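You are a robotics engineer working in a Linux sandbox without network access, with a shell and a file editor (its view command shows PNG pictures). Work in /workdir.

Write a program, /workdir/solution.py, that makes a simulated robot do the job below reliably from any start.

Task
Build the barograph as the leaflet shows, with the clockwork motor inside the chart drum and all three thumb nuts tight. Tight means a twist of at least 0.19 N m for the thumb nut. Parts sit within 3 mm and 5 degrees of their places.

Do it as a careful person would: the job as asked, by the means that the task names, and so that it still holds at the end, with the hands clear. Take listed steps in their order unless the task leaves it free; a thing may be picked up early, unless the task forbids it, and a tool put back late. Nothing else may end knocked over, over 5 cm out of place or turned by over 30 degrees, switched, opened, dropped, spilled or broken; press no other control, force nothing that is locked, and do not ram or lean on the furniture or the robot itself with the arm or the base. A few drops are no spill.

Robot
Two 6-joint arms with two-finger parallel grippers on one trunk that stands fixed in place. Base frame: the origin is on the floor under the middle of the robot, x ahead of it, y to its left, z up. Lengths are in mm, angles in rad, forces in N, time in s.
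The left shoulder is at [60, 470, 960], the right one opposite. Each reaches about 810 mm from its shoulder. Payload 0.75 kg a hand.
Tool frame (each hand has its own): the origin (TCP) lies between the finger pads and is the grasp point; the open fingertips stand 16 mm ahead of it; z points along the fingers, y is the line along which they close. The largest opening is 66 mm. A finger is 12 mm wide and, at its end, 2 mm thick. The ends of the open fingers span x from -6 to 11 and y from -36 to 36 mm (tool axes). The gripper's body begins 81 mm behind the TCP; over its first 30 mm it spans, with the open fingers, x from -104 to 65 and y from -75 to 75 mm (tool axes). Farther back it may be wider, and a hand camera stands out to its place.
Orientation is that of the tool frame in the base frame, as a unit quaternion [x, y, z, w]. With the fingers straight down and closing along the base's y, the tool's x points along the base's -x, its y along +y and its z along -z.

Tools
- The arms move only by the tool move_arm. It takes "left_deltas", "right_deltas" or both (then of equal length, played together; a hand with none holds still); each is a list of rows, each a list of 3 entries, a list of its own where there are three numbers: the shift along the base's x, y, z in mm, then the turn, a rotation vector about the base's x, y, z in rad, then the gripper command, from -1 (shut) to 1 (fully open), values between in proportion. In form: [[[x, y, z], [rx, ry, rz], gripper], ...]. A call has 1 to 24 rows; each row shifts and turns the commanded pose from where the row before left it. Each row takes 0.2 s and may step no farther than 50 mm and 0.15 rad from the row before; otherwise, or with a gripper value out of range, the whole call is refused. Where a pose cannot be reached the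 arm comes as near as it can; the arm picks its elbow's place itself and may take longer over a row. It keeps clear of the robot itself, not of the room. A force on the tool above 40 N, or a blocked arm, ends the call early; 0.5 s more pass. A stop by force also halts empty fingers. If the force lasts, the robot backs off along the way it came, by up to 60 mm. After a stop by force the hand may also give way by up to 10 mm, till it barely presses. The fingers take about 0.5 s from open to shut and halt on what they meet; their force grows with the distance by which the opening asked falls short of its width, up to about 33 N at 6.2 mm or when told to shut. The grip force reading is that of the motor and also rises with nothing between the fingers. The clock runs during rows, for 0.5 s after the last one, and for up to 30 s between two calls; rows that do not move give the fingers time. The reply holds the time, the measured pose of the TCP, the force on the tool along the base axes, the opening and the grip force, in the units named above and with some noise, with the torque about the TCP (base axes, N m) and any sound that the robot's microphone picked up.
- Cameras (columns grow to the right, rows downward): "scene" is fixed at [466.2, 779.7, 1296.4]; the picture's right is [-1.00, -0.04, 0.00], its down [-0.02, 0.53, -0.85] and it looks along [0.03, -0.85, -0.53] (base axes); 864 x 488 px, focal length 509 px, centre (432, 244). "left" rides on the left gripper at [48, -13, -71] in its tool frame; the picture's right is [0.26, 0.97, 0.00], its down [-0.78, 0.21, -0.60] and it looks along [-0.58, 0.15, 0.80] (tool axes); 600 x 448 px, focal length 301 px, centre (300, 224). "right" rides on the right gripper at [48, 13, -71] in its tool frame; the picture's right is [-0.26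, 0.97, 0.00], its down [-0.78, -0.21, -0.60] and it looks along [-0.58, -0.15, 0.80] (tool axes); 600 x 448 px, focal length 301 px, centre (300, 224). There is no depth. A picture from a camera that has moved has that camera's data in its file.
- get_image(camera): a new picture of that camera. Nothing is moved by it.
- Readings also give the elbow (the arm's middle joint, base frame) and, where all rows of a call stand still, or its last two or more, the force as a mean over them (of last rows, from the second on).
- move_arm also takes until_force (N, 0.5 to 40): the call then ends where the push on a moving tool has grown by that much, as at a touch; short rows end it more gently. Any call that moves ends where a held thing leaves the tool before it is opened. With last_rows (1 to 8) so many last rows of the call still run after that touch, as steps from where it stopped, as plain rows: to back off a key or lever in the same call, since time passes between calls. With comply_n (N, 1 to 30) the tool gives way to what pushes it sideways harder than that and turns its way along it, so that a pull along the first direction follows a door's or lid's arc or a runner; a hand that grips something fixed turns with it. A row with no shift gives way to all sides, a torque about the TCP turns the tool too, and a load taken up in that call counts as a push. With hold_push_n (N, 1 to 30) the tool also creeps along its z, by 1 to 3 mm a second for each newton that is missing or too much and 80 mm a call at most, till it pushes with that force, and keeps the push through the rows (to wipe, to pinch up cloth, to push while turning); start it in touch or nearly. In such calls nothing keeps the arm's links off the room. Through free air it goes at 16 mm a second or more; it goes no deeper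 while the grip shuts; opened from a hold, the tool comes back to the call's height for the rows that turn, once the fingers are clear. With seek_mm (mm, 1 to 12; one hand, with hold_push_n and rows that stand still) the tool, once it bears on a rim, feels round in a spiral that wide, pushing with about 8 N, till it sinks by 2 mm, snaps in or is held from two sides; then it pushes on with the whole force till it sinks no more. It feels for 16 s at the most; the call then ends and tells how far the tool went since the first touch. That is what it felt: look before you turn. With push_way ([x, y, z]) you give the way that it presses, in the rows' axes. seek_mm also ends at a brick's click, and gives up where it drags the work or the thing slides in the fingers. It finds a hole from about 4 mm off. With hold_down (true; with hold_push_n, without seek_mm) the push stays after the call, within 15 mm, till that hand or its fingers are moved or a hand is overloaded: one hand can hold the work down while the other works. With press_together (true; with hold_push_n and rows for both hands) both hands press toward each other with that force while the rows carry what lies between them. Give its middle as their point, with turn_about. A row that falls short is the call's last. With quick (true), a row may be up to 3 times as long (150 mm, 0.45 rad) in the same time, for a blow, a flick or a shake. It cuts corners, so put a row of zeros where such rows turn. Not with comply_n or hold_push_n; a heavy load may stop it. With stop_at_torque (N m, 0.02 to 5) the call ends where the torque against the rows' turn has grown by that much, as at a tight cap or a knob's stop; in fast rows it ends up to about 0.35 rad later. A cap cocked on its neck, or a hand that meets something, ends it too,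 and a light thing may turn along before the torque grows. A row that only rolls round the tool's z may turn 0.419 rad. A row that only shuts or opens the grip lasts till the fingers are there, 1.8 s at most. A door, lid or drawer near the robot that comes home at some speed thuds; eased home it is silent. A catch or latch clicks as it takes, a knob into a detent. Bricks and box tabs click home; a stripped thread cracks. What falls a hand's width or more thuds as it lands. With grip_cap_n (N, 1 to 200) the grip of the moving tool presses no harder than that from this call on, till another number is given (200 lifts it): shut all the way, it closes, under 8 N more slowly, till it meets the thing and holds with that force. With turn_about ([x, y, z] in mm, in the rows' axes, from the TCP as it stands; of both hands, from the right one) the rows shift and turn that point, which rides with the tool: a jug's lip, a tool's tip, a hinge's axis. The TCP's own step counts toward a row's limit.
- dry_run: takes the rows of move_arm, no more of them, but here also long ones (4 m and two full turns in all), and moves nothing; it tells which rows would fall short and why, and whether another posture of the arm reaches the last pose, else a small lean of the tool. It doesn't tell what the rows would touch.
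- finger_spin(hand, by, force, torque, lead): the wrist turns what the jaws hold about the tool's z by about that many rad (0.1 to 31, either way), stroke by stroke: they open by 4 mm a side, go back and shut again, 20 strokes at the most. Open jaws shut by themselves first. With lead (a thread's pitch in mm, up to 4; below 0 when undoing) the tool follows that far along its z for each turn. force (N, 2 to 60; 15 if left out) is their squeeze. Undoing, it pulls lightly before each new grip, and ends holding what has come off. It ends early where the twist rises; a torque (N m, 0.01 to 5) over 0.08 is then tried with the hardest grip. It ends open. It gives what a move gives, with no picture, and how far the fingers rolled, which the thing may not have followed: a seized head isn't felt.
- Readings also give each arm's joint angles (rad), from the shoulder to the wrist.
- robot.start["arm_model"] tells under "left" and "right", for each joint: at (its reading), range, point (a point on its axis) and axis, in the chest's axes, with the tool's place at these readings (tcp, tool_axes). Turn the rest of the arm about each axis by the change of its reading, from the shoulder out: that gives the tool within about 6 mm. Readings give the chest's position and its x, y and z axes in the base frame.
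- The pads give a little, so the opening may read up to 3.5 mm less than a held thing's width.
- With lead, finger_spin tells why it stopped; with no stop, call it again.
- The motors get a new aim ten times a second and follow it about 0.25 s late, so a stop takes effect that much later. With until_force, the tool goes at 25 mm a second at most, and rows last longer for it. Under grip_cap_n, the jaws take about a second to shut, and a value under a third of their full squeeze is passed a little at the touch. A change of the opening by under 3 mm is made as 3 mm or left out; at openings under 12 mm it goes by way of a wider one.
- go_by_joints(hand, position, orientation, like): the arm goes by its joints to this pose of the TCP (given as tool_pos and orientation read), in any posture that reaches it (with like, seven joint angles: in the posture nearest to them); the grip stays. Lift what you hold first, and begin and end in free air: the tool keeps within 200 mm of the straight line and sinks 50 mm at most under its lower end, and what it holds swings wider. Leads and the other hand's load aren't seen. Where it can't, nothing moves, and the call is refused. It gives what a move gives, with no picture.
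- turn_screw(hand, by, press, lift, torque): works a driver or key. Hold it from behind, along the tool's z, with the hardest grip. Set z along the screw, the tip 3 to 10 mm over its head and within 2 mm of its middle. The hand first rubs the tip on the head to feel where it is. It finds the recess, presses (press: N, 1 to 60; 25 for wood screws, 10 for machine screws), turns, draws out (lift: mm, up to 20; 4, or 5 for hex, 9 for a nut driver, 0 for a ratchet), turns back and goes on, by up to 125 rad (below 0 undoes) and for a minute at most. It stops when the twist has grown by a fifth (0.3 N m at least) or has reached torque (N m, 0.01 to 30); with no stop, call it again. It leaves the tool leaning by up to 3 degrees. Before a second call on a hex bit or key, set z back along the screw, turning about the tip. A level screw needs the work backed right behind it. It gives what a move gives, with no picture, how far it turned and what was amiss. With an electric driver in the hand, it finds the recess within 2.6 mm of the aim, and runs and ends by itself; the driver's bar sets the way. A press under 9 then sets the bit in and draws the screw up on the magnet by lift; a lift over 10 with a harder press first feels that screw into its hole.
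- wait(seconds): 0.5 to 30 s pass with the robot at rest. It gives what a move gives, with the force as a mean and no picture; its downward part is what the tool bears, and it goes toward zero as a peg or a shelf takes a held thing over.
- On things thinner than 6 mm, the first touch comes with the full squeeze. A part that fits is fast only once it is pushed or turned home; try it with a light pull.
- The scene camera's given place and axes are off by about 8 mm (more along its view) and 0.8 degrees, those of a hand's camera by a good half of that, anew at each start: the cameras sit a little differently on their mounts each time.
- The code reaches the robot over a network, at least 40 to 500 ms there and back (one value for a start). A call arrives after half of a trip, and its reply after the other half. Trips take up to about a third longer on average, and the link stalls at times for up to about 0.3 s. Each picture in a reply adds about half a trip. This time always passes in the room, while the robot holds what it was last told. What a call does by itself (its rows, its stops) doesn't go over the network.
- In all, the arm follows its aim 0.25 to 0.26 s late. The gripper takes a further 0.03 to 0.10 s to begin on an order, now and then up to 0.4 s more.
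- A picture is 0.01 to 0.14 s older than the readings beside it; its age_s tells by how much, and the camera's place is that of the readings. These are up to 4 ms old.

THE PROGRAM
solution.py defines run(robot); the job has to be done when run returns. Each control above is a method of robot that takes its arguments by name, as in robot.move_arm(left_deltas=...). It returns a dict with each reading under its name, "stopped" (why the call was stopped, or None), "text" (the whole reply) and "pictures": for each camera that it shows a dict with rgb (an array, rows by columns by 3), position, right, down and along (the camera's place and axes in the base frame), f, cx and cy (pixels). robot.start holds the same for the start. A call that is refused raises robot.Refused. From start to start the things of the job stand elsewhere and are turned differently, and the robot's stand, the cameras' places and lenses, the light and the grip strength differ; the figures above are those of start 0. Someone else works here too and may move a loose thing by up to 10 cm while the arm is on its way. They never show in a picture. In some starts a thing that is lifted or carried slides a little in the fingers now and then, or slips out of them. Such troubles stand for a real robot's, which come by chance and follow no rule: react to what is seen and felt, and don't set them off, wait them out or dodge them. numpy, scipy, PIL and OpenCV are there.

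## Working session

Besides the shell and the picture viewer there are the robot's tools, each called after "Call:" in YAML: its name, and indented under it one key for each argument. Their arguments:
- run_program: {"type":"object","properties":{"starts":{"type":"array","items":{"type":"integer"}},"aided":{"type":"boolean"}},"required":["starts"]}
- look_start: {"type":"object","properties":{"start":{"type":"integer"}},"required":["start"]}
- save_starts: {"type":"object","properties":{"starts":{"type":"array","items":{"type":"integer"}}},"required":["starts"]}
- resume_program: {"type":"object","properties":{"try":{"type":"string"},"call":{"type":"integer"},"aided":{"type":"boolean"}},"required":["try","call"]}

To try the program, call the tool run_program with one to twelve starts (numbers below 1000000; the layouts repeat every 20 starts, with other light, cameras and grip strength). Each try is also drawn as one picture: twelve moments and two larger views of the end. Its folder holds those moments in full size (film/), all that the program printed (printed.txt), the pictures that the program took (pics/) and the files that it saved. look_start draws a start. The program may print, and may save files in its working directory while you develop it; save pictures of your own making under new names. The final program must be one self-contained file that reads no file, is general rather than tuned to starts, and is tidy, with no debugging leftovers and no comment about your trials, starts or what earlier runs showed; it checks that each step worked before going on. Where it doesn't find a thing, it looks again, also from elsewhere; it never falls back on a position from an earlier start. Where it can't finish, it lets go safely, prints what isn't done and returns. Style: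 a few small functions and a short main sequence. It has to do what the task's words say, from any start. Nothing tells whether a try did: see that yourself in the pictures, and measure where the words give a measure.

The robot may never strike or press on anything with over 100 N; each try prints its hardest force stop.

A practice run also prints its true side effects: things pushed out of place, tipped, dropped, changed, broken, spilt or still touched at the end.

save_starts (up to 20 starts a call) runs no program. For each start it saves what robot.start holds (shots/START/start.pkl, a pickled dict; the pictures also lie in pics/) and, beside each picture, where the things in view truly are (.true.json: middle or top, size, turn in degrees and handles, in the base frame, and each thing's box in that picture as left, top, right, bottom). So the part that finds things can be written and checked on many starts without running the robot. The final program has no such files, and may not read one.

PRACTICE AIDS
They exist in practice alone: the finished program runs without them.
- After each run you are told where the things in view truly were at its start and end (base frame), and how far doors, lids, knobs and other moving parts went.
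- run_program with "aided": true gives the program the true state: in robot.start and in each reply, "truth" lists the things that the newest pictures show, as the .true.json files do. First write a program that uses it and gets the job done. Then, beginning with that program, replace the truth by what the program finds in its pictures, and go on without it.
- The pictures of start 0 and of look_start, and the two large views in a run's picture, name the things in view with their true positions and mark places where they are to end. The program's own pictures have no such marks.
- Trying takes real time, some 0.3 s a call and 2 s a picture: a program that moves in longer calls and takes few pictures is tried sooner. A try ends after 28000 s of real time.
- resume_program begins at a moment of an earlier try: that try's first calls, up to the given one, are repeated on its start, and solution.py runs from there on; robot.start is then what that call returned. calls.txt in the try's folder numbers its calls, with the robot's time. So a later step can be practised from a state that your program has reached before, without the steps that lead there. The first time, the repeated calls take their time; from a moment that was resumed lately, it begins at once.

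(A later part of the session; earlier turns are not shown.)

```bash
cd /workdir; wc -l src/*.py dev/*.py; cat src/a_geo.py src/b_vis.py
```

```text
    86 src/a_geo.py
   161 src/b_vis.py
    69 src/c_shapes.py
   161 src/d_arm.py
    69 src/e_cal.py
    84 src/f_find.py
    59 src/f_plan.py
   327 src/g_work.py
    10 src/z_run.py
    31 dev/arm0.py
    50 dev/ba.py
    32 dev/base0.py
    98 dev/eng0.py
    14 dev/fit0.py
    25 dev/geom.py
   102 dev/hook.py
    44 dev/kcal.py
    37 dev/kin.py
    34 dev/lib.py
    14 dev/mont.py
     6 dev/t.py
    23 dev/t10.py
    15 dev/t11.py
    22 dev/t2.py
    22 dev/t3.py
    29 dev/t4.py
    37 dev/t5.py
    27 dev/t6.py
    24 dev/t7.py
    12 dev/t8.py
    25 dev/t9.py
    36 dev/tracks.py
     3 dev/tru.py
    46 dev/tune.py
    14 dev/x1.py
    36 dev/x2.py
    25 dev/x3.py
    28 dev/x4.py
    11 dev/x5.py
    46 dev/x6.py
     7 dev/x7.py
    12 dev/zoom.py
  2013 total
from collections import namedtuple

import cv2
import numpy as np
from numpy.linalg import inv, norm
from scipy.optimize import least_squares
from scipy.spatial import ConvexHull
from scipy.spatial.transform import Rotation

X, Y, Z = np.eye(3)
DEG = np.pi / 180


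# ---------------------------------------------------------------- poses (4 x 4, mm)

def pose(place=(0, 0, 0), turn=(0, 0, 0)):
    """Pose(s) from a place and a rotation vector."""
    place, turn = np.broadcast_arrays(np.asarray(place, float), np.asarray(turn, float))
    out = np.zeros(place.shape[:-1] + (4, 4))
    out[..., :3, :3] = Rotation.from_rotvec(turn.reshape(-1, 3).copy()).as_matrix().reshape(place.shape + (3,))
    out[..., :3, 3], out[..., 3, 3] = place, 1
    return out


def spin(axis, angle):
    return pose(turn=np.multiply.outer(angle, axis))


def from_six(six):
    return pose(six[..., :3], six[..., 3:])


def to_six(frame):
    return np.concatenate([frame[..., :3, 3], Rotation.from_matrix(frame[..., :3, :3]).as_rotvec()], -1)


def carry(frame, points):
    return np.asarray(points) @ np.swapaxes(frame[..., :3, :3], -1, -2) + frame[..., None, :3, 3]


def upright(frame):
    return pose(frame[:3, 3], yaw(frame) * Z)


def yaw(frame):
    return np.arctan2(frame[1, 0], frame[0, 0])


def doubt(*sigmas):
    return np.diag(np.square(sigmas))


def tool_pose(place, heading, lean):
    """Fingers down, then leaning forward by `lean` toward the compass `heading`; they close level."""
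    return pose(place, heading * Z) @ spin(Y, np.pi - lean)


# ---------------------------------------------------------------- the arms' geometry

UPPER_ARM, FOREARM, HAND, ELBOW_OFFSET = 305.9, 300.0, 199.7, 0.1974
SHOULDER = {'left': np.array([60, 470, 960.]), 'right': np.array([60, -470, 960.])}
MIRROR = {'left': -1, 'right': 1}


def forward(side, joints):
    """Tool pose(s) at these six joint angles."""
    q, s = np.moveaxis(joints, -1, 0), MIRROR[side]
    return (pose(SHOULDER[side]) @ spin(Z, s * q[0]) @ spin(Y, q[1] + ELBOW_OFFSET) @ pose(UPPER_ARM * Z)
            @ spin(Y, q[2] - ELBOW_OFFSET) @ pose(FOREARM * Z) @ spin(Z, s * q[3]) @ spin(Y, q[4])
            @ spin(Z, s * q[5]) @ pose(HAND * Z))


def wrist(side, tool):
    return tool[..., :3, 3] - HAND * tool[..., :3, 2] - SHOULDER[side]


def backward(side, tool):
    """Joint angles (elbow up) for tool pose(s)."""
    w, s = wrist(side, tool), MIRROR[side]
    bend = np.arccos(np.clip(((w * w).sum(-1) - UPPER_ARM**2 - FOREARM**2) / (2 * UPPER_ARM * FOREARM), -1, 1))
    waist = np.arctan2(w[..., 1], w[..., 0])
    rise = (np.arctan2(norm(w[..., :2], axis=-1), w[..., 2])
            - np.arctan2(FOREARM * np.sin(bend), UPPER_ARM + FOREARM * np.cos(bend)))
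    m = np.moveaxis(inv(spin(Z, waist) @ spin(Y, rise + bend)) @ tool, (-2, -1), (0, 1))
    return np.stack([s * waist, rise - ELBOW_OFFSET, bend + ELBOW_OFFSET, s * np.arctan2(m[1, 2], m[0, 2]),
                     np.arccos(m[2, 2].clip(-1, 1)), s * np.arctan2(m[2, 1], -m[2, 0])], -1)

# ---------------------------------------------------------------- shapes made of convex solids

ANY, ON_RED, RED, DARK = range(4)   # an outline shows as any change, or as this relative change of colour
TINTS = np.array([[0, 0, 0], [-3, 3, 0], [3, -3, 0], [-.6, -.6, -.6]], 'f4')


class Solid:
    """A convex body: corners, face planes, and points along its edges with the faces that meet there."""

    def __init__(self, corners, tint=ANY, show='all'):
        hull = ConvexHull(corners)
        self.corners, self.planes = hull.points, np.unique(hull.equations.round(4), axis=0)
        self.tint, self.show = tint, show
        face, corner = np.nonzero(hull.neighbors > np.arange(len(hull.neighbors))[:, None])
        one, two = hull.equations[face, :3], hull.equations[hull.neighbors[face, corner], :3]
        a, b = (hull.points[hull.simplices[face, (corner + k) % 3]] for k in (1, 2))
        kind = np.where(abs(a - b)[:, 2] > 0.01, 'side', np.where(a[:, 2] > hull.points[:, 2].mean(), 'top', 'foot'))
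        count = np.ceil(norm(a - b, axis=1) / 4).astype(int)
        count *= ((one * two).sum(1) < 0.9999) & np.array([show == 'all' or k in show for k in kind])
        i = np.repeat(np.arange(len(count)), count)
        along = (np.arange(len(i)) - np.repeat(np.cumsum(count) - count, count) + 0.5) / count[i]
        self.edges = np.c_[a[i] + along[:, None] * (b - a)[i], one[i], two[i],
                           norm(a - b, axis=1)[i] / count[i], np.full(len(i), tint)]

    def moved(self, frame):
        return Solid(carry(frame, self.corners), self.tint, self.show)


def rod(radius, z0, z1, at=(0, 0), top_radius=None, **looks):
    a = np.linspace(0, 2 * np.pi, 24 + 4 * int(radius / 5), endpoint=False)
    return Solid(np.vstack([np.c_[at[0] + r * np.cos(a), at[1] + r * np.sin(a), z + 0 * a]
                            for r, z in ((radius, z0), (top_radius or radius, z1))]), **looks)


def block(half_x, half_y, z0, z1, at=(0, 0), rounding=0, **looks):
    corner = np.unique(rounding * (1 - np.array([X, Y, Z, *(1 - np.eye(3)) / 2**0.5])), axis=0)
    return Solid([(at[0] + x * (half_x - a), at[1] + y * (half_y - b), z)
                  for x in (-1, 1) for y in (-1, 1) for a, b, c in corner for z in (z0 + c, z1 - c)], **looks)


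def outline(shape, eye):
    """The edge points of a shape that are seen from `eye`: place, direction, length, tint."""
    e = np.vstack([s.edges for s in shape])
    one, two = (((eye - e[:, :3]) * e[:, k:k + 3]).sum(1) > 0 for k in (3, 6))
    crease = ((e[:, 3:6] * e[:, 6:9]).sum(1) < 0.8) & (e[:, 10] < ON_RED)
    way = np.cross(e[:, 3:6], e[:, 6:9]) * np.where(one, 1, -1)[:, None]
    e = np.c_[e[:, :3], way / norm(way, axis=1, keepdims=True), e[:, 9:]][(one != two) | (one & crease)]
    for s in shape:
        at_point = e[:, :3] @ s.planes[:, :3].T + s.planes[:, 3] + 0.1
        slope = s.planes[:, :3] @ eye + s.planes[:, 3] + 0.1 - at_point
        crossing = -at_point / np.where(abs(slope) < 1e-9, 1e-9, slope)
        e = e[np.where(slope < 0, crossing, 0).max(1).clip(0) >= np.where(slope >= 0, crossing, 1).min(1)]
    return e


# ---------------------------------------------------------------- fitting a shape to a picture

def contrast(change, tint):
    grey = change.mean(-1, keepdims=True)
    return np.where(tint.any(-1), (change * tint).sum(-1).clip(0), norm(2 * change - grey, axis=-1))


class View:
    """A picture as colour gradients, with a mask of what the fingers and their load leave free."""

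    def __init__(self, picture):
        self.rgb, self.focal = picture['rgb'], picture['f']
        self.centre = np.array([picture['cx'], picture['cy']]) - 0.5
        smooth, self.level = (cv2.GaussianBlur(self.rgb.astype('f4') + 20, (0, 0), blur) for blur in (0.9, 2))
        self.slopes = [cv2.Sobel(smooth, -1, dx, 1 - dx, scale=1 / 8) for dx in (1, 0)]
        self.free = np.pad(np.ones(np.array(self.rgb.shape[:2]) - 6, 'f4'), 3)
        self.fields = {}

    def pixels(self, points):
        return points[..., :2] / points[..., 2:].clip(3) * self.focal + self.centre

    def cover(self, solids, frame, margin):
        for s in solids:
            hull = cv2.convexHull(self.pixels(carry(frame, s.corners)).round().astype('i4'))
            cv2.fillConvexPoly(self.free, hull, 0)
            cv2.polylines(self.free, [hull], True, 0, 2 * margin)
        self.fields = {}

    def project(self, edges, frame):
        """Pixel, inward normal and weight of each edge point, for pose(s) in the camera's frame."""
        points = carry(frame, edges[:, :3])
        at = self.pixels(points)
        way = (self.pixels(points + edges[:, 3:6] @ np.swapaxes(frame[..., :3, :3], -1, -2)) - at)
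        size = norm(way, axis=-1, keepdims=True) + 1e-9
        return at, way[..., ::-1] * [1, -1] / size, (size[..., 0] * edges[:, 6] / 4).clip(0, 1)

    def field(self, tint, blur):
        """How much more edge than usual lies near each pixel, for 16 directions."""
        if (tint, 0) not in self.fields:
            across, down = (slope / self.level for slope in self.slopes)
            e = np.array([contrast(across * float(np.cos(a)) + down * float(np.sin(a)), TINTS[tint])
                          for a in np.arange(16) * np.pi / 8])
            e = (e - 1.5 * np.maximum(np.roll(e, 4, 0), np.roll(e, -4, 0))).clip(0)
            self.fields[tint, 0] = np.moveaxis(e**2 / (e**2 + 0.06**2) * self.free, 0, 2).astype('f4', order='C')
        if (tint, blur) not in self.fields:
            near = cv2.GaussianBlur(self.fields[tint, 0], (0, 0), blur) * blur**0.5
            self.fields[tint, blur] = (near - cv2.blur(near, (8 * blur + 1,) * 2)) * self.free[..., None]
        return self.fields[tint, blur]

    def score(self, edges, frames, blur):
        """For each pose: the edge found along the outline, and the length of outline in sight."""
        at, normal, weight = self.project(edges, frames)
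        col, row = (at[..., k].round().astype(int).clip(0, self.free.shape[1 - k] - 1) for k in (0, 1))
        way = (np.arctan2(normal[..., 1], normal[..., 0]) * 8 / np.pi).round().astype(int) % 16
        return sum((self.field(int(t), blur)[row, col, way] * weight)[:, edges[:, 7] == t].sum(1)
                   for t in np.unique(edges[:, 7])), (weight * self.free[row, col]).sum(1)

    def search(self, shape, frame, basis, seed=0):
        """The likeliest offset, in units of `basis`, found by sampling ever closer round the best guesses."""
        rng, edges = np.random.default_rng(seed), outline(shape, inv(frame)[:3, 3])
        share = min(1, 200 / len(edges))
        edges = edges[rng.random(len(edges)) < share]
        guesses = rng.normal(size=(4000, len(basis)))
        for blur in (8, 8, 4, 4, 2, 2, 1):
            merit = self.score(edges, frame @ from_six(guesses @ basis), blur)[0] - 0.2 * share * (guesses**2).sum(1)
            best = guesses[np.argsort(-merit)[:40]]
            steps = rng.multivariate_normal(0 * best[0], 0.4 * np.cov(best.T) + 1e-5 * np.eye(len(basis)), 1200)
            guesses = np.vstack([best, best[rng.integers(40, size=1200)] + steps * rng.uniform(.2, 1, (1200, 1))])
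        return best[0]

    def nearest_edges(self, at, normal, tints, reach):
        """For each point: how far along its normal the best edge lies, how clear it is, and if it is in sight."""
        steps = np.arange(-reach, reach + 0.1, 0.5)
        change = 0
        for side in (-1.5, 0, 1.5):
            p = (at[:, None] + steps[:, None] * normal[:, None] + side * normal[:, None, ::-1] * [1, -1]).astype('f4')
            change += sum(cv2.remap(self.slopes[k], p, None, cv2.INTER_LINEAR) * normal[:, None, k:k + 1] for k in (0, 1))
        free = cv2.remap(self.free, p, None, cv2.INTER_NEAREST).min(1)
        level = cv2.remap(self.level, p, None, cv2.INTER_LINEAR, borderMode=cv2.BORDER_REPLICATE).mean(1, keepdims=True)
        g = contrast(change / level / 3, TINTS[tints.astype(int), None])
        a, b, c = g[:, :-2], g[:, 1:-1], g[:, 2:]
        clear = b**2 / (b**2 + 0.04**2) * ((b > a) & (b >= c))
        offset = steps[1:-1] + (0.25 * (a - c) / np.minimum(a - 2 * b + c, -1e-6)).clip(-1, 1)
        pick = np.arange(len(at)), np.argmax(clear * np.exp(-(steps[1:-1] / reach)**2), 1)
        return offset[pick], clear[pick], free

    def fit(self, shape, frame, spread, wide=False, seed=0):
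        """Fits a shape's pose in the camera's frame, given a guess and its covariance (in the shape's axes).
        Returns the pose, its covariance and the share of the visible outline that lies on edges."""
        basis = np.linalg.cholesky(spread + 1e-12 * np.eye(6)).T
        x = self.search(shape, frame, basis, seed) if wide else np.zeros(6)
        for reach in (3, 3, 2, 2, 2) if wide else (6, 5, 4, 3, 3, 2, 2):
            now = frame @ from_six(x @ basis)
            edges = outline(shape, inv(now)[:3, 3])
            at, normal, weight = self.project(edges, now)
            offset, clear, free = self.nearest_edges(at, normal, edges[:, 7], reach)
            nudged = self.project(edges, frame @ from_six((x + 1e-3 * np.eye(6)) @ basis))[0]
            slope, step = ((nudged - at) * normal).sum(-1).T / 1e-3, np.zeros(6)
            for _ in range(6):
                trust = weight * free * clear / (1 + ((offset - slope @ step) / (0.4 * reach))**2)**2
                firmness = slope.T @ (slope * trust[:, None]) + np.eye(6)
                step = np.linalg.solve(firmness, slope.T @ (trust * offset) - x)
            x = x + step
        return frame @ from_six(x @ basis), basis.T @ inv(firmness) @ basis, trust.sum() / ((weight * free).sum() + 8)
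```

```bash
cd /workdir; cat src/c_shapes.py src/d_arm.py
```

```text
# ---------------------------------------------------------------- the kit (origins: middle of the underside)

RODS = [(20, y) for y in (33, -25, -83)]
SPINDLE, WELL, POST = (3, 103), (45, -128), (-45, -105)
PLATE = 30
PLINTH = [block(78, 159.9, 5, 27.1, rounding=5, tint=RED), block(66.5, 148, 29.1, 29.3, tint=ON_RED),
          rod(13.8, PLATE, 38.3, RODS[1], 9.9), rod(35.9, PLATE, 33, SPINDLE, tint=DARK),
          rod(3.9, 33, 78.3, SPINDLE, show='top side'), rod(16.2, PLATE, 39.5, WELL),
          rod(8.3, PLATE, 56.2, POST), block(4.05, 4.05, 56, 67.8, POST)]
for place, height in zip(RODS, (144, 112, 144)):
    PLINTH += [rod(2.95, PLATE, height - 2, place, show='side'), rod(2.95, height - 2, height, place, 2, show='top side')]
PLINTH += [rod(3, PLATE, 30.4, place, show='top') for place in ((-58, -140), (-58, 140), (58, 140))]


def bore(radius, z, at=(0, 0), tint=DARK):
    return rod(radius, z, z + 0.1, at, tint=tint, show='top')


class Part:
    """A thing's shape, the width and the height at which it is gripped, and where it was last seen."""

    def __init__(self, name, shape, width=0, grip=0, long=False):
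        self.name, self.shape, self.width, self.grip, self.long = name, shape, width, grip, long
        self.height = max(s.corners[:, 2].max() for s in shape)
        self.pose = None


def kit():
    """The loose parts, the easiest to recognise first."""
    lying = pose(21 * Z, -np.pi / 2 * X)
    return [Part('drum', [rod(33.2, 0, 74, show='side foot'), rod(33, 74, 79), rod(10.7, 80, 97)], 21, 88),
            Part('motor', [rod(28.9, 0, 31), rod(21, 31, 33, show='top'), rod(10.7, 33, 48), bore(3.9, 48)], 21, 42),
            Part('beam', [block(10.9, 71.9, 0, 8, tint=DARK), *[bore(3.35, 8, (0, y), ANY) for y in (58, -58)]], 22, 3, True),
            Part('bottle', [rod(11.9, 0.8, 28.1), rod(11.9, 28.1, 34, top_radius=7.2, show='side'),
                            rod(7.4, 34, 45, show='side foot'), rod(7.4, 45, 46, top_radius=6.4, show='top side')], 24, 22),
            *[Part('pillar', [rod(8.95, 0, 92), bore(3.3, 92)], 18, 72) for _ in range(2)],
            *[Part('nut', [rod(12.8, 4.1, 13.8), bore(3.3, 13.9, tint=ANY)], 26, 9) for _ in range(3)],
            *[Part('capsule', [rod(26, 1.5, 10.5), bore(3.5, 11.7)], 52, 6) for _ in range(5)],
            Part('pen', [block(8, 8, 0, 26), block(0.5, 101, 17, 24, (0, 109)), rod(8.3, -42, -23).moved(lying),
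                         rod(1.7, -23, -8).moved(lying)], 16, 14, True)]


# Where a part goes on the plinth; heights of its underside: when it enters, when it is let go, and in the end.
Seat = namedtuple('Seat', 'part place entry release height')
MOVEMENT = [Seat('bottle', WELL, 39.5, PLATE, PLATE),
            *[Seat('capsule', RODS[1], 112, max(80, height), height) for height in 38.3 + 12 * np.arange(5)],
            Seat('nut', RODS[1], 112, 104.3, 98.3),
            *[Seat('pillar', place, 144, PLATE, PLATE) for place in RODS[::2]],
            Seat('beam', RODS[1], 144, 122, 122),
            *[Seat('nut', place, 144, 136, 130) for place in RODS[::2]]]
RECORDER = [Seat('motor', SPINDLE, 78.3, 33, 33), Seat('drum', SPINDLE, 64, 33, 33), Seat('pen', POST, 67.8, 56, 56)]


def fingers(opening, whole=False):
    """Both fingers in the tool's frame: their straight ends, or all that the hand's camera sees of them."""
    cuts = [[(-0.64, 9.2, 0, 1.9, 16.3), (-18.1, 19.9, 4.7, 23.6, -35)]]
    if whole:
        cuts += [[(-18.1, 19.9, 4.7, 23.6, -35), (-27, 33, 2, 50, -50), (-27, 33, 2, 50, -60)]]
    return [Solid([(x, side * (y + opening / 2), z) for x0, x1, y0, y1, z in piece for x in (x0, x1) for y in (y0, y1)],
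                  DARK, 'top side') for piece in cuts for side in (1, -1)]


def hand(opening):
    """The room that the gripper takes up, in the tool's frame."""
    cuts = (-6, 11, 3, 16.3), (-33, 30, 42, -81)
    return [Solid([(x, side * (y + opening / 2), z) for x0, x1, y1, z in cuts for x in (x0, x1) for y in (0, y1)])
            for side in (1, -1)] + [block(38, 75, -200, -81), block(84.5, 36, -200, -81, (-19.5, 0)),
                                    block(16, 30, -81, -68, (49, 0))]


# ---------------------------------------------------------------- one arm

OPEN, REACH = 66, 592
TABLE = 740
CLEAR = TABLE + 160     # a height above all that stands on the table
LAG = np.array([[2, 44, 13, 2, 5, 2], [-2, 4, -1, -2, -3, -2]]) / 1000   # joint minus command: falling, rising


class Trouble(Exception):
    """A step did not work."""


class Arm:
    """An arm commanded joint by joint, so that each joint's friction can be allowed for."""

    def __init__(self, robot, side):
        self.robot, self.side = robot, side
        self.offsets, self.mount, self.given_mount = np.zeros(6), None, None
        self.opening, self.held, self.rising = OPEN, None, np.ones(6, bool)
        self.note(robot.start)

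    def note(self, reply):
        self.reply, self.width = reply, reply[self.side + '_grip_width']
        self.read = pose(reply[self.side + '_tool_pos'], Rotation.from_quat(reply[self.side + '_orientation']).as_rotvec())
        self.joints = backward(self.side, self.read) + self.offsets
        self.tool = forward(self.side, self.joints)

    def command(self, joints, lag):
        """The reading to ask for, so that the joints come to rest where they are wanted."""
        return joints - self.offsets - lag * [1, norm(wrist(self.side, forward(self.side, joints))[:2]) / 490, 1, 1, 1, 1]

    def relax(self):
        """Stays where it is without pushing. Stops and opening under load alter the command; this sets it anew."""
        self.want = self.peak = self.joints
        self.aim = self.command(self.joints, LAG.mean(0))
        tool = within_reach(self.side, forward(self.side, self.aim), REACH + 11)
        self.aim = backward(self.side, tool)
        self.note(self.robot.go_by_joints(hand=self.side, position=tool[:3, 3].tolist(),
                                          orientation=Rotation.from_matrix(tool[:3, :3]).as_quat().tolist(),
                                          like=list(self.reply[self.side + '_joint angles'])))

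    def rows(self, path):
        """Rows that take the joints along a path."""
        rows, grip = [], 2 * self.opening / OPEN - 1
        for self.want in path:
            self.peak = np.where(self.rising == (self.want > self.peak), self.want, self.peak)
            turns = abs(self.want - self.peak) > 0.0015
            self.rising, self.peak = self.rising ^ turns, np.where(turns, self.want, self.peak)
            aim = self.command(self.want, np.where(self.rising, LAG[1], LAG[0]))
            old, new = forward(self.side, np.array([self.aim, aim]))
            shift, turn = (new - old)[:3, 3], to_six(new @ inv(old))[3:]
            count = int(max(norm(shift) / 48, norm(turn) / 0.145)) + 1
            rows += [[(shift / count).tolist(), (turn / count).tolist(), grip]] * count
            self.aim = aim
        return rows

    def follow(self, tools, rest=1):
        path = list(backward(self.side, np.array(tools)))
        drive({self: self.rows(path + path[-1:] * rest)})

    def go(self, goal, pace=45):
        """Moves straight through free air, at most `pace` mm a row and easing out, to near a pose."""
        for _ in range(2):
            self.want = self.peak = self.joints
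            shift, turn = (goal - self.tool)[:3, 3], to_six(goal @ inv(self.tool))[3:]
            count = int(1.5 * max(norm(shift), 300 * norm(turn)) / pace) + 1
            self.follow([pose(self.tool[:3, 3] + t * shift, t * turn) @ pose(turn=to_six(self.tool)[3:])
                         for t in np.sin(np.arange(1, count + 1) / count * np.pi / 2)])
            if norm((self.tool - goal)[:3, 3]) < 20:
                return
            self.relax()
        raise Trouble(f'the {self.side} arm does not get to {goal[:3, 3].round()}')

    def travel(self, goal):
        """Up, across above everything, and to a pose."""
        height = CLEAR + (20 if self.held is None else norm(self.held[:3, 3]))
        for tool in (self.tool, goal):
            tool = within_reach(self.side, pose(max(0, height - tool[2, 3]) * Z) @ tool)
            if norm(tool - self.tool) > 12:
                self.go(tool, 35)
        if norm(goal - tool) > 1 or norm((goal - self.tool)[:3, :3]) > 0.1:
            self.go(goal, 20)

    def park(self):
        goal = tool_pose((330, -MIRROR[self.side] * 400, 1000), 0, 10 * DEG)
        if norm(goal - self.tool) > 40:
            self.travel(goal)

    def shift(self, by, pace=3, turn=0 * Z, about=0 * Z):
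        """Shifts and turns the last command, so that joints that keep their way follow closely."""
        tool, count = forward(self.side, self.want), int(max(norm(by), 150 * norm(turn)) / pace) + 1
        self.follow([pose(about + t * by, t * turn) @ pose(-about) @ tool for t in np.arange(1, count + 1) / count])

    def set_opening(self, opening):
        self.opening = float(min(opening, OPEN))
        drive({self: [[[0, 0, 0], [0, 0, 0], 2 * self.opening / OPEN - 1]]})

    def grip(self, width):
        self.set_opening(0)
        if not -4.5 < self.width - width < 2.5:
            raise Trouble(f'the {self.side} hand closed to {self.width:.0f} mm instead of {width} mm')

    def let_go(self, opening):
        self.relax()
        self.held = None
        self.set_opening(opening)
        self.relax()

    def look(self, masked=True):
        """A picture, with the camera's pose, the tool's pose and the joints as read."""
        picture = self.robot.get_image(camera=self.side)['pictures'][self.side]
        given = pose(picture['position'], Rotation.from_matrix(
            np.transpose([picture[k] for k in ('right', 'down', 'along')])).as_rotvec())
        if self.mount is None:
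            self.mount = self.given_mount = inv(self.read) @ given
        view = View(picture)
        view.read = backward(self.side, given @ inv(self.given_mount))
        view.tool = forward(self.side, view.read + self.offsets)
        view.camera = view.tool @ self.mount
        if masked:
            self.hide_fingers(view)
        return view

    def hide_fingers(self, view):
        view.cover(fingers(self.width, whole=True), inv(self.mount), 3)

    def look_at(self, target, heading, lean, distance, roll=0, masked=True):
        """A picture with a point between the open fingertips, from `distance` or as near as the arm reaches."""
        mirror = MIRROR[self.side] * DEG
        tool = tool_pose((0, 0, 0), mirror * heading, lean * DEG) @ spin(Z, mirror * roll)
        eye = (self.mount if self.mount is not None else pose((48, 0, -71)))[:3, 3]
        ray = tool[:3, :3] @ ((8, 0, 16) - eye)
        tool[:3, 3] = target - tool[:3, :3] @ eye - distance * ray / norm(ray)
        tool[2, 3] = max(tool[2, 3], CLEAR + 20)
        self.opening = OPEN
        self.travel(within_reach(self.side, tool, REACH - 7))
        self.follow([forward(self.side, self.want)], rest=0)
        return self.look(masked)


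def within_reach(side, tool, reach=REACH):
    """The pose, drawn in toward the shoulder as far as the arm needs."""
    w = wrist(side, tool)
    return pose(-w * [1, 1, 0] * max(0, 1 - np.sqrt(reach**2 - w[2]**2) / norm(w[:2]))) @ tool


def drive(rows):
    """Plays the rows of one arm, or of both together."""
    count = max(map(len, rows.values()))
    for first in range(0, count, 24):
        robot = next(iter(rows)).robot
        reply = robot.move_arm(**{arm.side + '_deltas': (own + [[[0, 0, 0], [0, 0, 0], own[-1][2]]] * count)
                                  [first:min(first + 24, count)] for arm, own in rows.items()})
        for arm in rows:
            arm.note(reply)
        if reply['stopped']:
            for arm in rows:
                arm.relax()
            raise Trouble(reply['stopped'])
```

```bash
cd /workdir; cat src/e_cal.py src/f_find.py src/f_plan.py
```

```text
# ---------------------------------------------------------------- calibration on the plinth and the fingers

ARM_DOUBT = np.array([.03, .01, .01, .06, .015, .035, 6, 6, 6, .008, .008, .008])    # joints, camera mount
VIEWPOINTS = [(15, 28, 350, 0), (35, 20, 290, 20), (20, 40, 360, 60), (75, 45, 370, 60), (75, 20, 300, -20),
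              (75, 25, 320, -40), (10, 35, 390, -60)]   # heading, lean, distance, roll


class Calibration:
    """Least squares for the plinth's place and heading, and each arm's joint offsets and camera mount."""

    def __init__(self, arms):
        self.arms, self.sightings = arms, []
        self.prior = np.r_[45, 60, 0.08, ARM_DOUBT, ARM_DOUBT]
        self.x, self.spread = np.zeros(27), np.diag(self.prior**2)

    def plinth(self, x):
        return pose((565 + x[0], -50 + x[1], TABLE), x[2] * Z)

    def expect(self, x, arm, joints):
        """The pose in the arm's camera of the plinth (or, without joints, of the fingers)."""
        own = x[3 + 12 * self.arms.index(arm):][:12]
        mount = from_six(own[6:]) @ arm.given_mount
        return inv(mount) if joints is None else inv(forward(arm.side, joints + own[:6]) @ mount) @ self.plinth(x)

    def misfits(self, x):
        return [root @ to_six(back @ self.expect(x, arm, joints)) for arm, joints, back, root in self.sightings]

    def add(self, view, arm, shape, joints, noise):
        guess = self.expect(self.x, arm, joints)
        slope = np.array([to_six(inv(guess) @ self.expect(self.x + 1e-5 * e, arm, joints)) for e in np.eye(27)]) / 1e-5
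        for seed in range(3):
            found, spread, share = view.fit(shape, guess, 2 * slope.T @ self.spread @ slope + 9 * noise, True, seed)
            if share > 0.4:
                self.sightings.append((arm, joints, inv(found), inv(np.linalg.cholesky(2 * spread + noise))))
                self.solve()
                return True
        return False

    def solve(self):
        result = least_squares(lambda x: np.concatenate(self.misfits(x) + [x / self.prior]), self.x,
                               loss='soft_l1', f_scale=2, x_scale=self.prior, max_nfev=12)
        self.x, self.spread = result.x, inv(result.jac.T @ result.jac)
        for arm, own in zip(self.arms, self.x[3:].reshape(2, 12)):
            if arm.given_mount is not None:
                arm.offsets, arm.mount = own[:6], from_six(own[6:]) @ arm.given_mount
                arm.note(arm.reply)

    def look_round(self, arm, farther):
        """Looks at the plinth from several sides. Returns how often it was found."""
        seen = 0
        for heading, lean, distance, roll in VIEWPOINTS:
            view = arm.look_at(self.plinth(self.x)[:3, 3] + 50 * Z, heading, lean, distance + farther, roll, False)
            if seen < 3:
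                self.add(view, arm, fingers(arm.width), None, doubt(.15, .15, .15, .002, .002, .002))
            arm.hide_fingers(view)
            seen += self.add(view, arm, PLINTH, view.read, doubt(.4, .4, .4, .0015, .0015, .0015))
        arm.park()
        return seen


def calibrate(arms):
    """Calibrates both arms and their cameras. Returns the plinth's pose."""
    for farther in (0, 30, 60):
        fit = Calibration(arms)
        if all(fit.look_round(arm, farther) >= 5 for arm in arms):
            return fit.plinth(fit.x)
    raise Trouble('the plinth is not found')


# ---------------------------------------------------------------- finding things

CELL = 48
FOUND = 0.3     # the share of an outline that has to lie on edges


def locate(view, thing, spread):
    """Refits a thing's pose to a picture, searching wider if need be. Tells whether it was found."""
    guess = inv(view.camera) @ thing.pose
    near, far = (view.fit(thing.shape, guess, spread, wide) for wide in (False, True))
    best = far if far[2] > near[2] + 0.03 else near
    if best[2] < FOUND + 0.05:
        best = max(best, view.fit(thing.shape, guess, 6 * spread, True, 1), key=lambda fit: fit[2])
    if best[2] > FOUND:
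        thing.pose = view.camera @ best[0]
    return best[2] > FOUND


def merit(views, part, middle, offsets, blur):
    """How well the part's outline lies on edges in all views, for poses `offsets` about a pose `middle`."""
    total, seen = np.zeros(len(offsets)), 25
    for view in views:
        frame = inv(view.camera) @ middle
        if (abs(view.pixels(frame[:3, 3]) - view.centre) < view.centre + 30).all():
            edges = outline(part.shape, inv(frame)[:3, 3])
            edges = edges[norm(edges[:, :2], axis=1) < 75]
            stride = len(edges) // 60 + 1
            score, length = view.score(edges[::stride], frame @ offsets, blur)
            total, seen = total + stride * score, seen + stride * length
    return total / seen


def candidates(views, part, middles):
    """Merits and poses at which the part may stand, the best first: a grid search, then a fine one at each peak."""
    steps = np.arange(2 - CELL / 2, CELL / 2, 4)
    yaws = np.arange(-40, 41, 5) * DEG if part.long else [0]
    grid = from_six(np.array([(x, y, 0, 0, 0, angle) for x in steps for y in steps for angle in yaws]))
    peaks = []
    for middle in middles:
        merits = merit(views, part, pose(middle), grid, 3)
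        peaks.append((merits.max(), pose(middle) @ grid[merits.argmax()]))
    rng, found = np.random.default_rng(0), []
    for _, frame in sorted(peaks, key=lambda peak: -peak[0])[:40]:
        for blur, scale in ((2, 1), (1, 0.5), (1, 0.2)):
            offsets = from_six(rng.normal(size=(400, 6)) * scale * [3, 3, 3, 0, 0, 0.04 * part.long])
            merits = merit(views, part, frame, offsets, blur)
            frame = frame @ offsets[merits.argmax()]
        found.append((merits.max(), frame))
    return sorted(found, key=lambda peak: -peak[0])


def footprint(part, frame):
    """Points along the middle of a part, and its half width."""
    corners = np.vstack([s.corners for s in part.shape])
    radius = corners[:, 0].max()
    along = np.linspace(corners[:, 1].min() + radius, corners[:, 1].max() - radius, 20)
    return carry(frame, np.outer(along, Y))[:, :2], radius


def overlap(one, two):
    return norm(one[0][:, None] - two[0], axis=-1).min() < one[1] + two[1] - 6


def find_parts(views, parts, middles):
    """Gives each part the best pose that no other part takes up, or None."""
    found, taken = {}, []
    for part in parts:
        if part.name not in found:
            found[part.name] = candidates(views, part, middles)
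        part.pose = next((frame for value, frame in found[part.name] if value > 0.085
                          and not any(overlap(footprint(part, frame), other) for other in taken)), None)
        if part.pose is not None:
            taken.append(footprint(part, part.pose))


def room_in_front(views, plinth):
    """The distance from the plinth's front to the table's edge."""
    edge = [block(0.01, 260, -0.1, 0, show='top')]
    gaps = np.arange(20, 200)
    shifts = from_six(np.array([(-78 - gap, 0, 0, 0, 0, angle) for gap in gaps for angle in np.arange(-4, 4.1, .5) * DEG]))
    merits = sum(view.score(outline(edge, 300 * Z), inv(view.camera) @ pose(plinth[:3, 3]) @ shifts, 2)[0] for view in views)
    return gaps[merits.reshape(len(gaps), -1).max(1).argmax()]


# ---------------------------------------------------------------- choosing how to hold things

PAD = np.array([3.5, 0, 10])    # the point of the tool that is set on a part's grip point
HEADINGS, LEANS = np.arange(-120, 121, 5) * DEG, np.arange(0, 53, 2.5) * DEG


def grip_pose(point, heading, lean):
    tool = spin(Z, heading) @ spin(Y, np.pi - np.asarray(lean))
    tool[..., :3, 3] = point - tool[..., :3, :3] @ PAD
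    return tool


def tip_depth(lean):
    """How far the fingertips reach below the grip point."""
    return 5.7 * np.sin(lean) + 6.3 * np.cos(lean)


def grip_point(part, frame, lean):
    """Where to grip a part: as low as it asks, but with the fingertips off the board."""
    floor = min(frame[2, 3], TABLE + 8) if frame[2, 3] < TABLE + 22 else frame[2, 3]
    return np.r_[frame[:2, 3], max(frame[2, 3] + part.grip, floor + tip_depth(lean) + 1.5)]


def surface(things):
    """Points on the things, in the base frame."""
    return np.vstack([carry(t.pose, np.vstack([s.corners, s.edges[:, :3]])) for t in things for s in t.shape])


def grip_costs(side, point, moves, opening, obstacles, headings):
    """For each lean and heading, how awkward it is to grip at `point` and make each of the straight moves."""
    tools = grip_pose(point, headings[None], LEANS[:, None])
    near = obstacles[(norm((obstacles - point)[:, :2], axis=1) < 220) & (obstacles[:, 2] > point[2] - 12)]
    near = np.unique((near / 2).round() * 2, axis=0)
    solids, room = hand(min(opening, OPEN)), np.full(tools.shape[:2], 12.)
    stretch = np.max([norm(wrist(side, pose(move) @ tools), axis=-1) for move in [0 * Z, *moves]], 0)
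    for index in zip(*np.nonzero(stretch < REACH + 5)):
        points = carry(inv(tools[index]), near)
        room[index] = min([(points @ s.planes[:, :3].T + s.planes[:, 3]).max(1).min(initial=12) for s in solids]
                          + [carry(tools[index], s.corners)[:, 2].min() - TABLE - 14 for s in solids[2:]])
    _, _, _, roll, pitch, twist = np.moveaxis(abs(backward(side, tools)), -1, 0)
    return (np.where(stretch < REACH + 5, (stretch - REACH + 12).clip(0)**2 / 40, np.inf) + (12 - room)**2 / 6
            + 4 * LEANS[:, None] + twist + 100 * (0.5 - pitch).clip(0) + 100 * (roll - 1.7).clip(0))


Plan = namedtuple('Plan', 'cost arm part lean pick_heading seat_heading')


def plan(arm, part, seat, plinth, obstacles):
    """One lean for picking and fitting, so that the part stays upright, and a heading for each."""
    tables, choices = [], []
    for frame, rise, opening in ((part.pose, part.height - part.grip + 35, part.width + 20),
                                 (plinth @ pose((*seat.place, seat.release)), seat.entry + 38 - seat.release, part.width + 10)):
        choices.append(np.array([yaw(frame) + MIRROR[arm.side] * np.pi / 2]) if part.long else HEADINGS)
        tables.append(grip_costs(arm.side, grip_point(part, frame, 0.6), [rise * Z], opening, obstacles, choices[-1]))
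    total = sum(table.min(1) for table in tables)
    best = total.argmin()
    return Plan(total[best], arm, part, LEANS[best], *(c[table[best].argmin()] for c, table in zip(choices, tables)))
```

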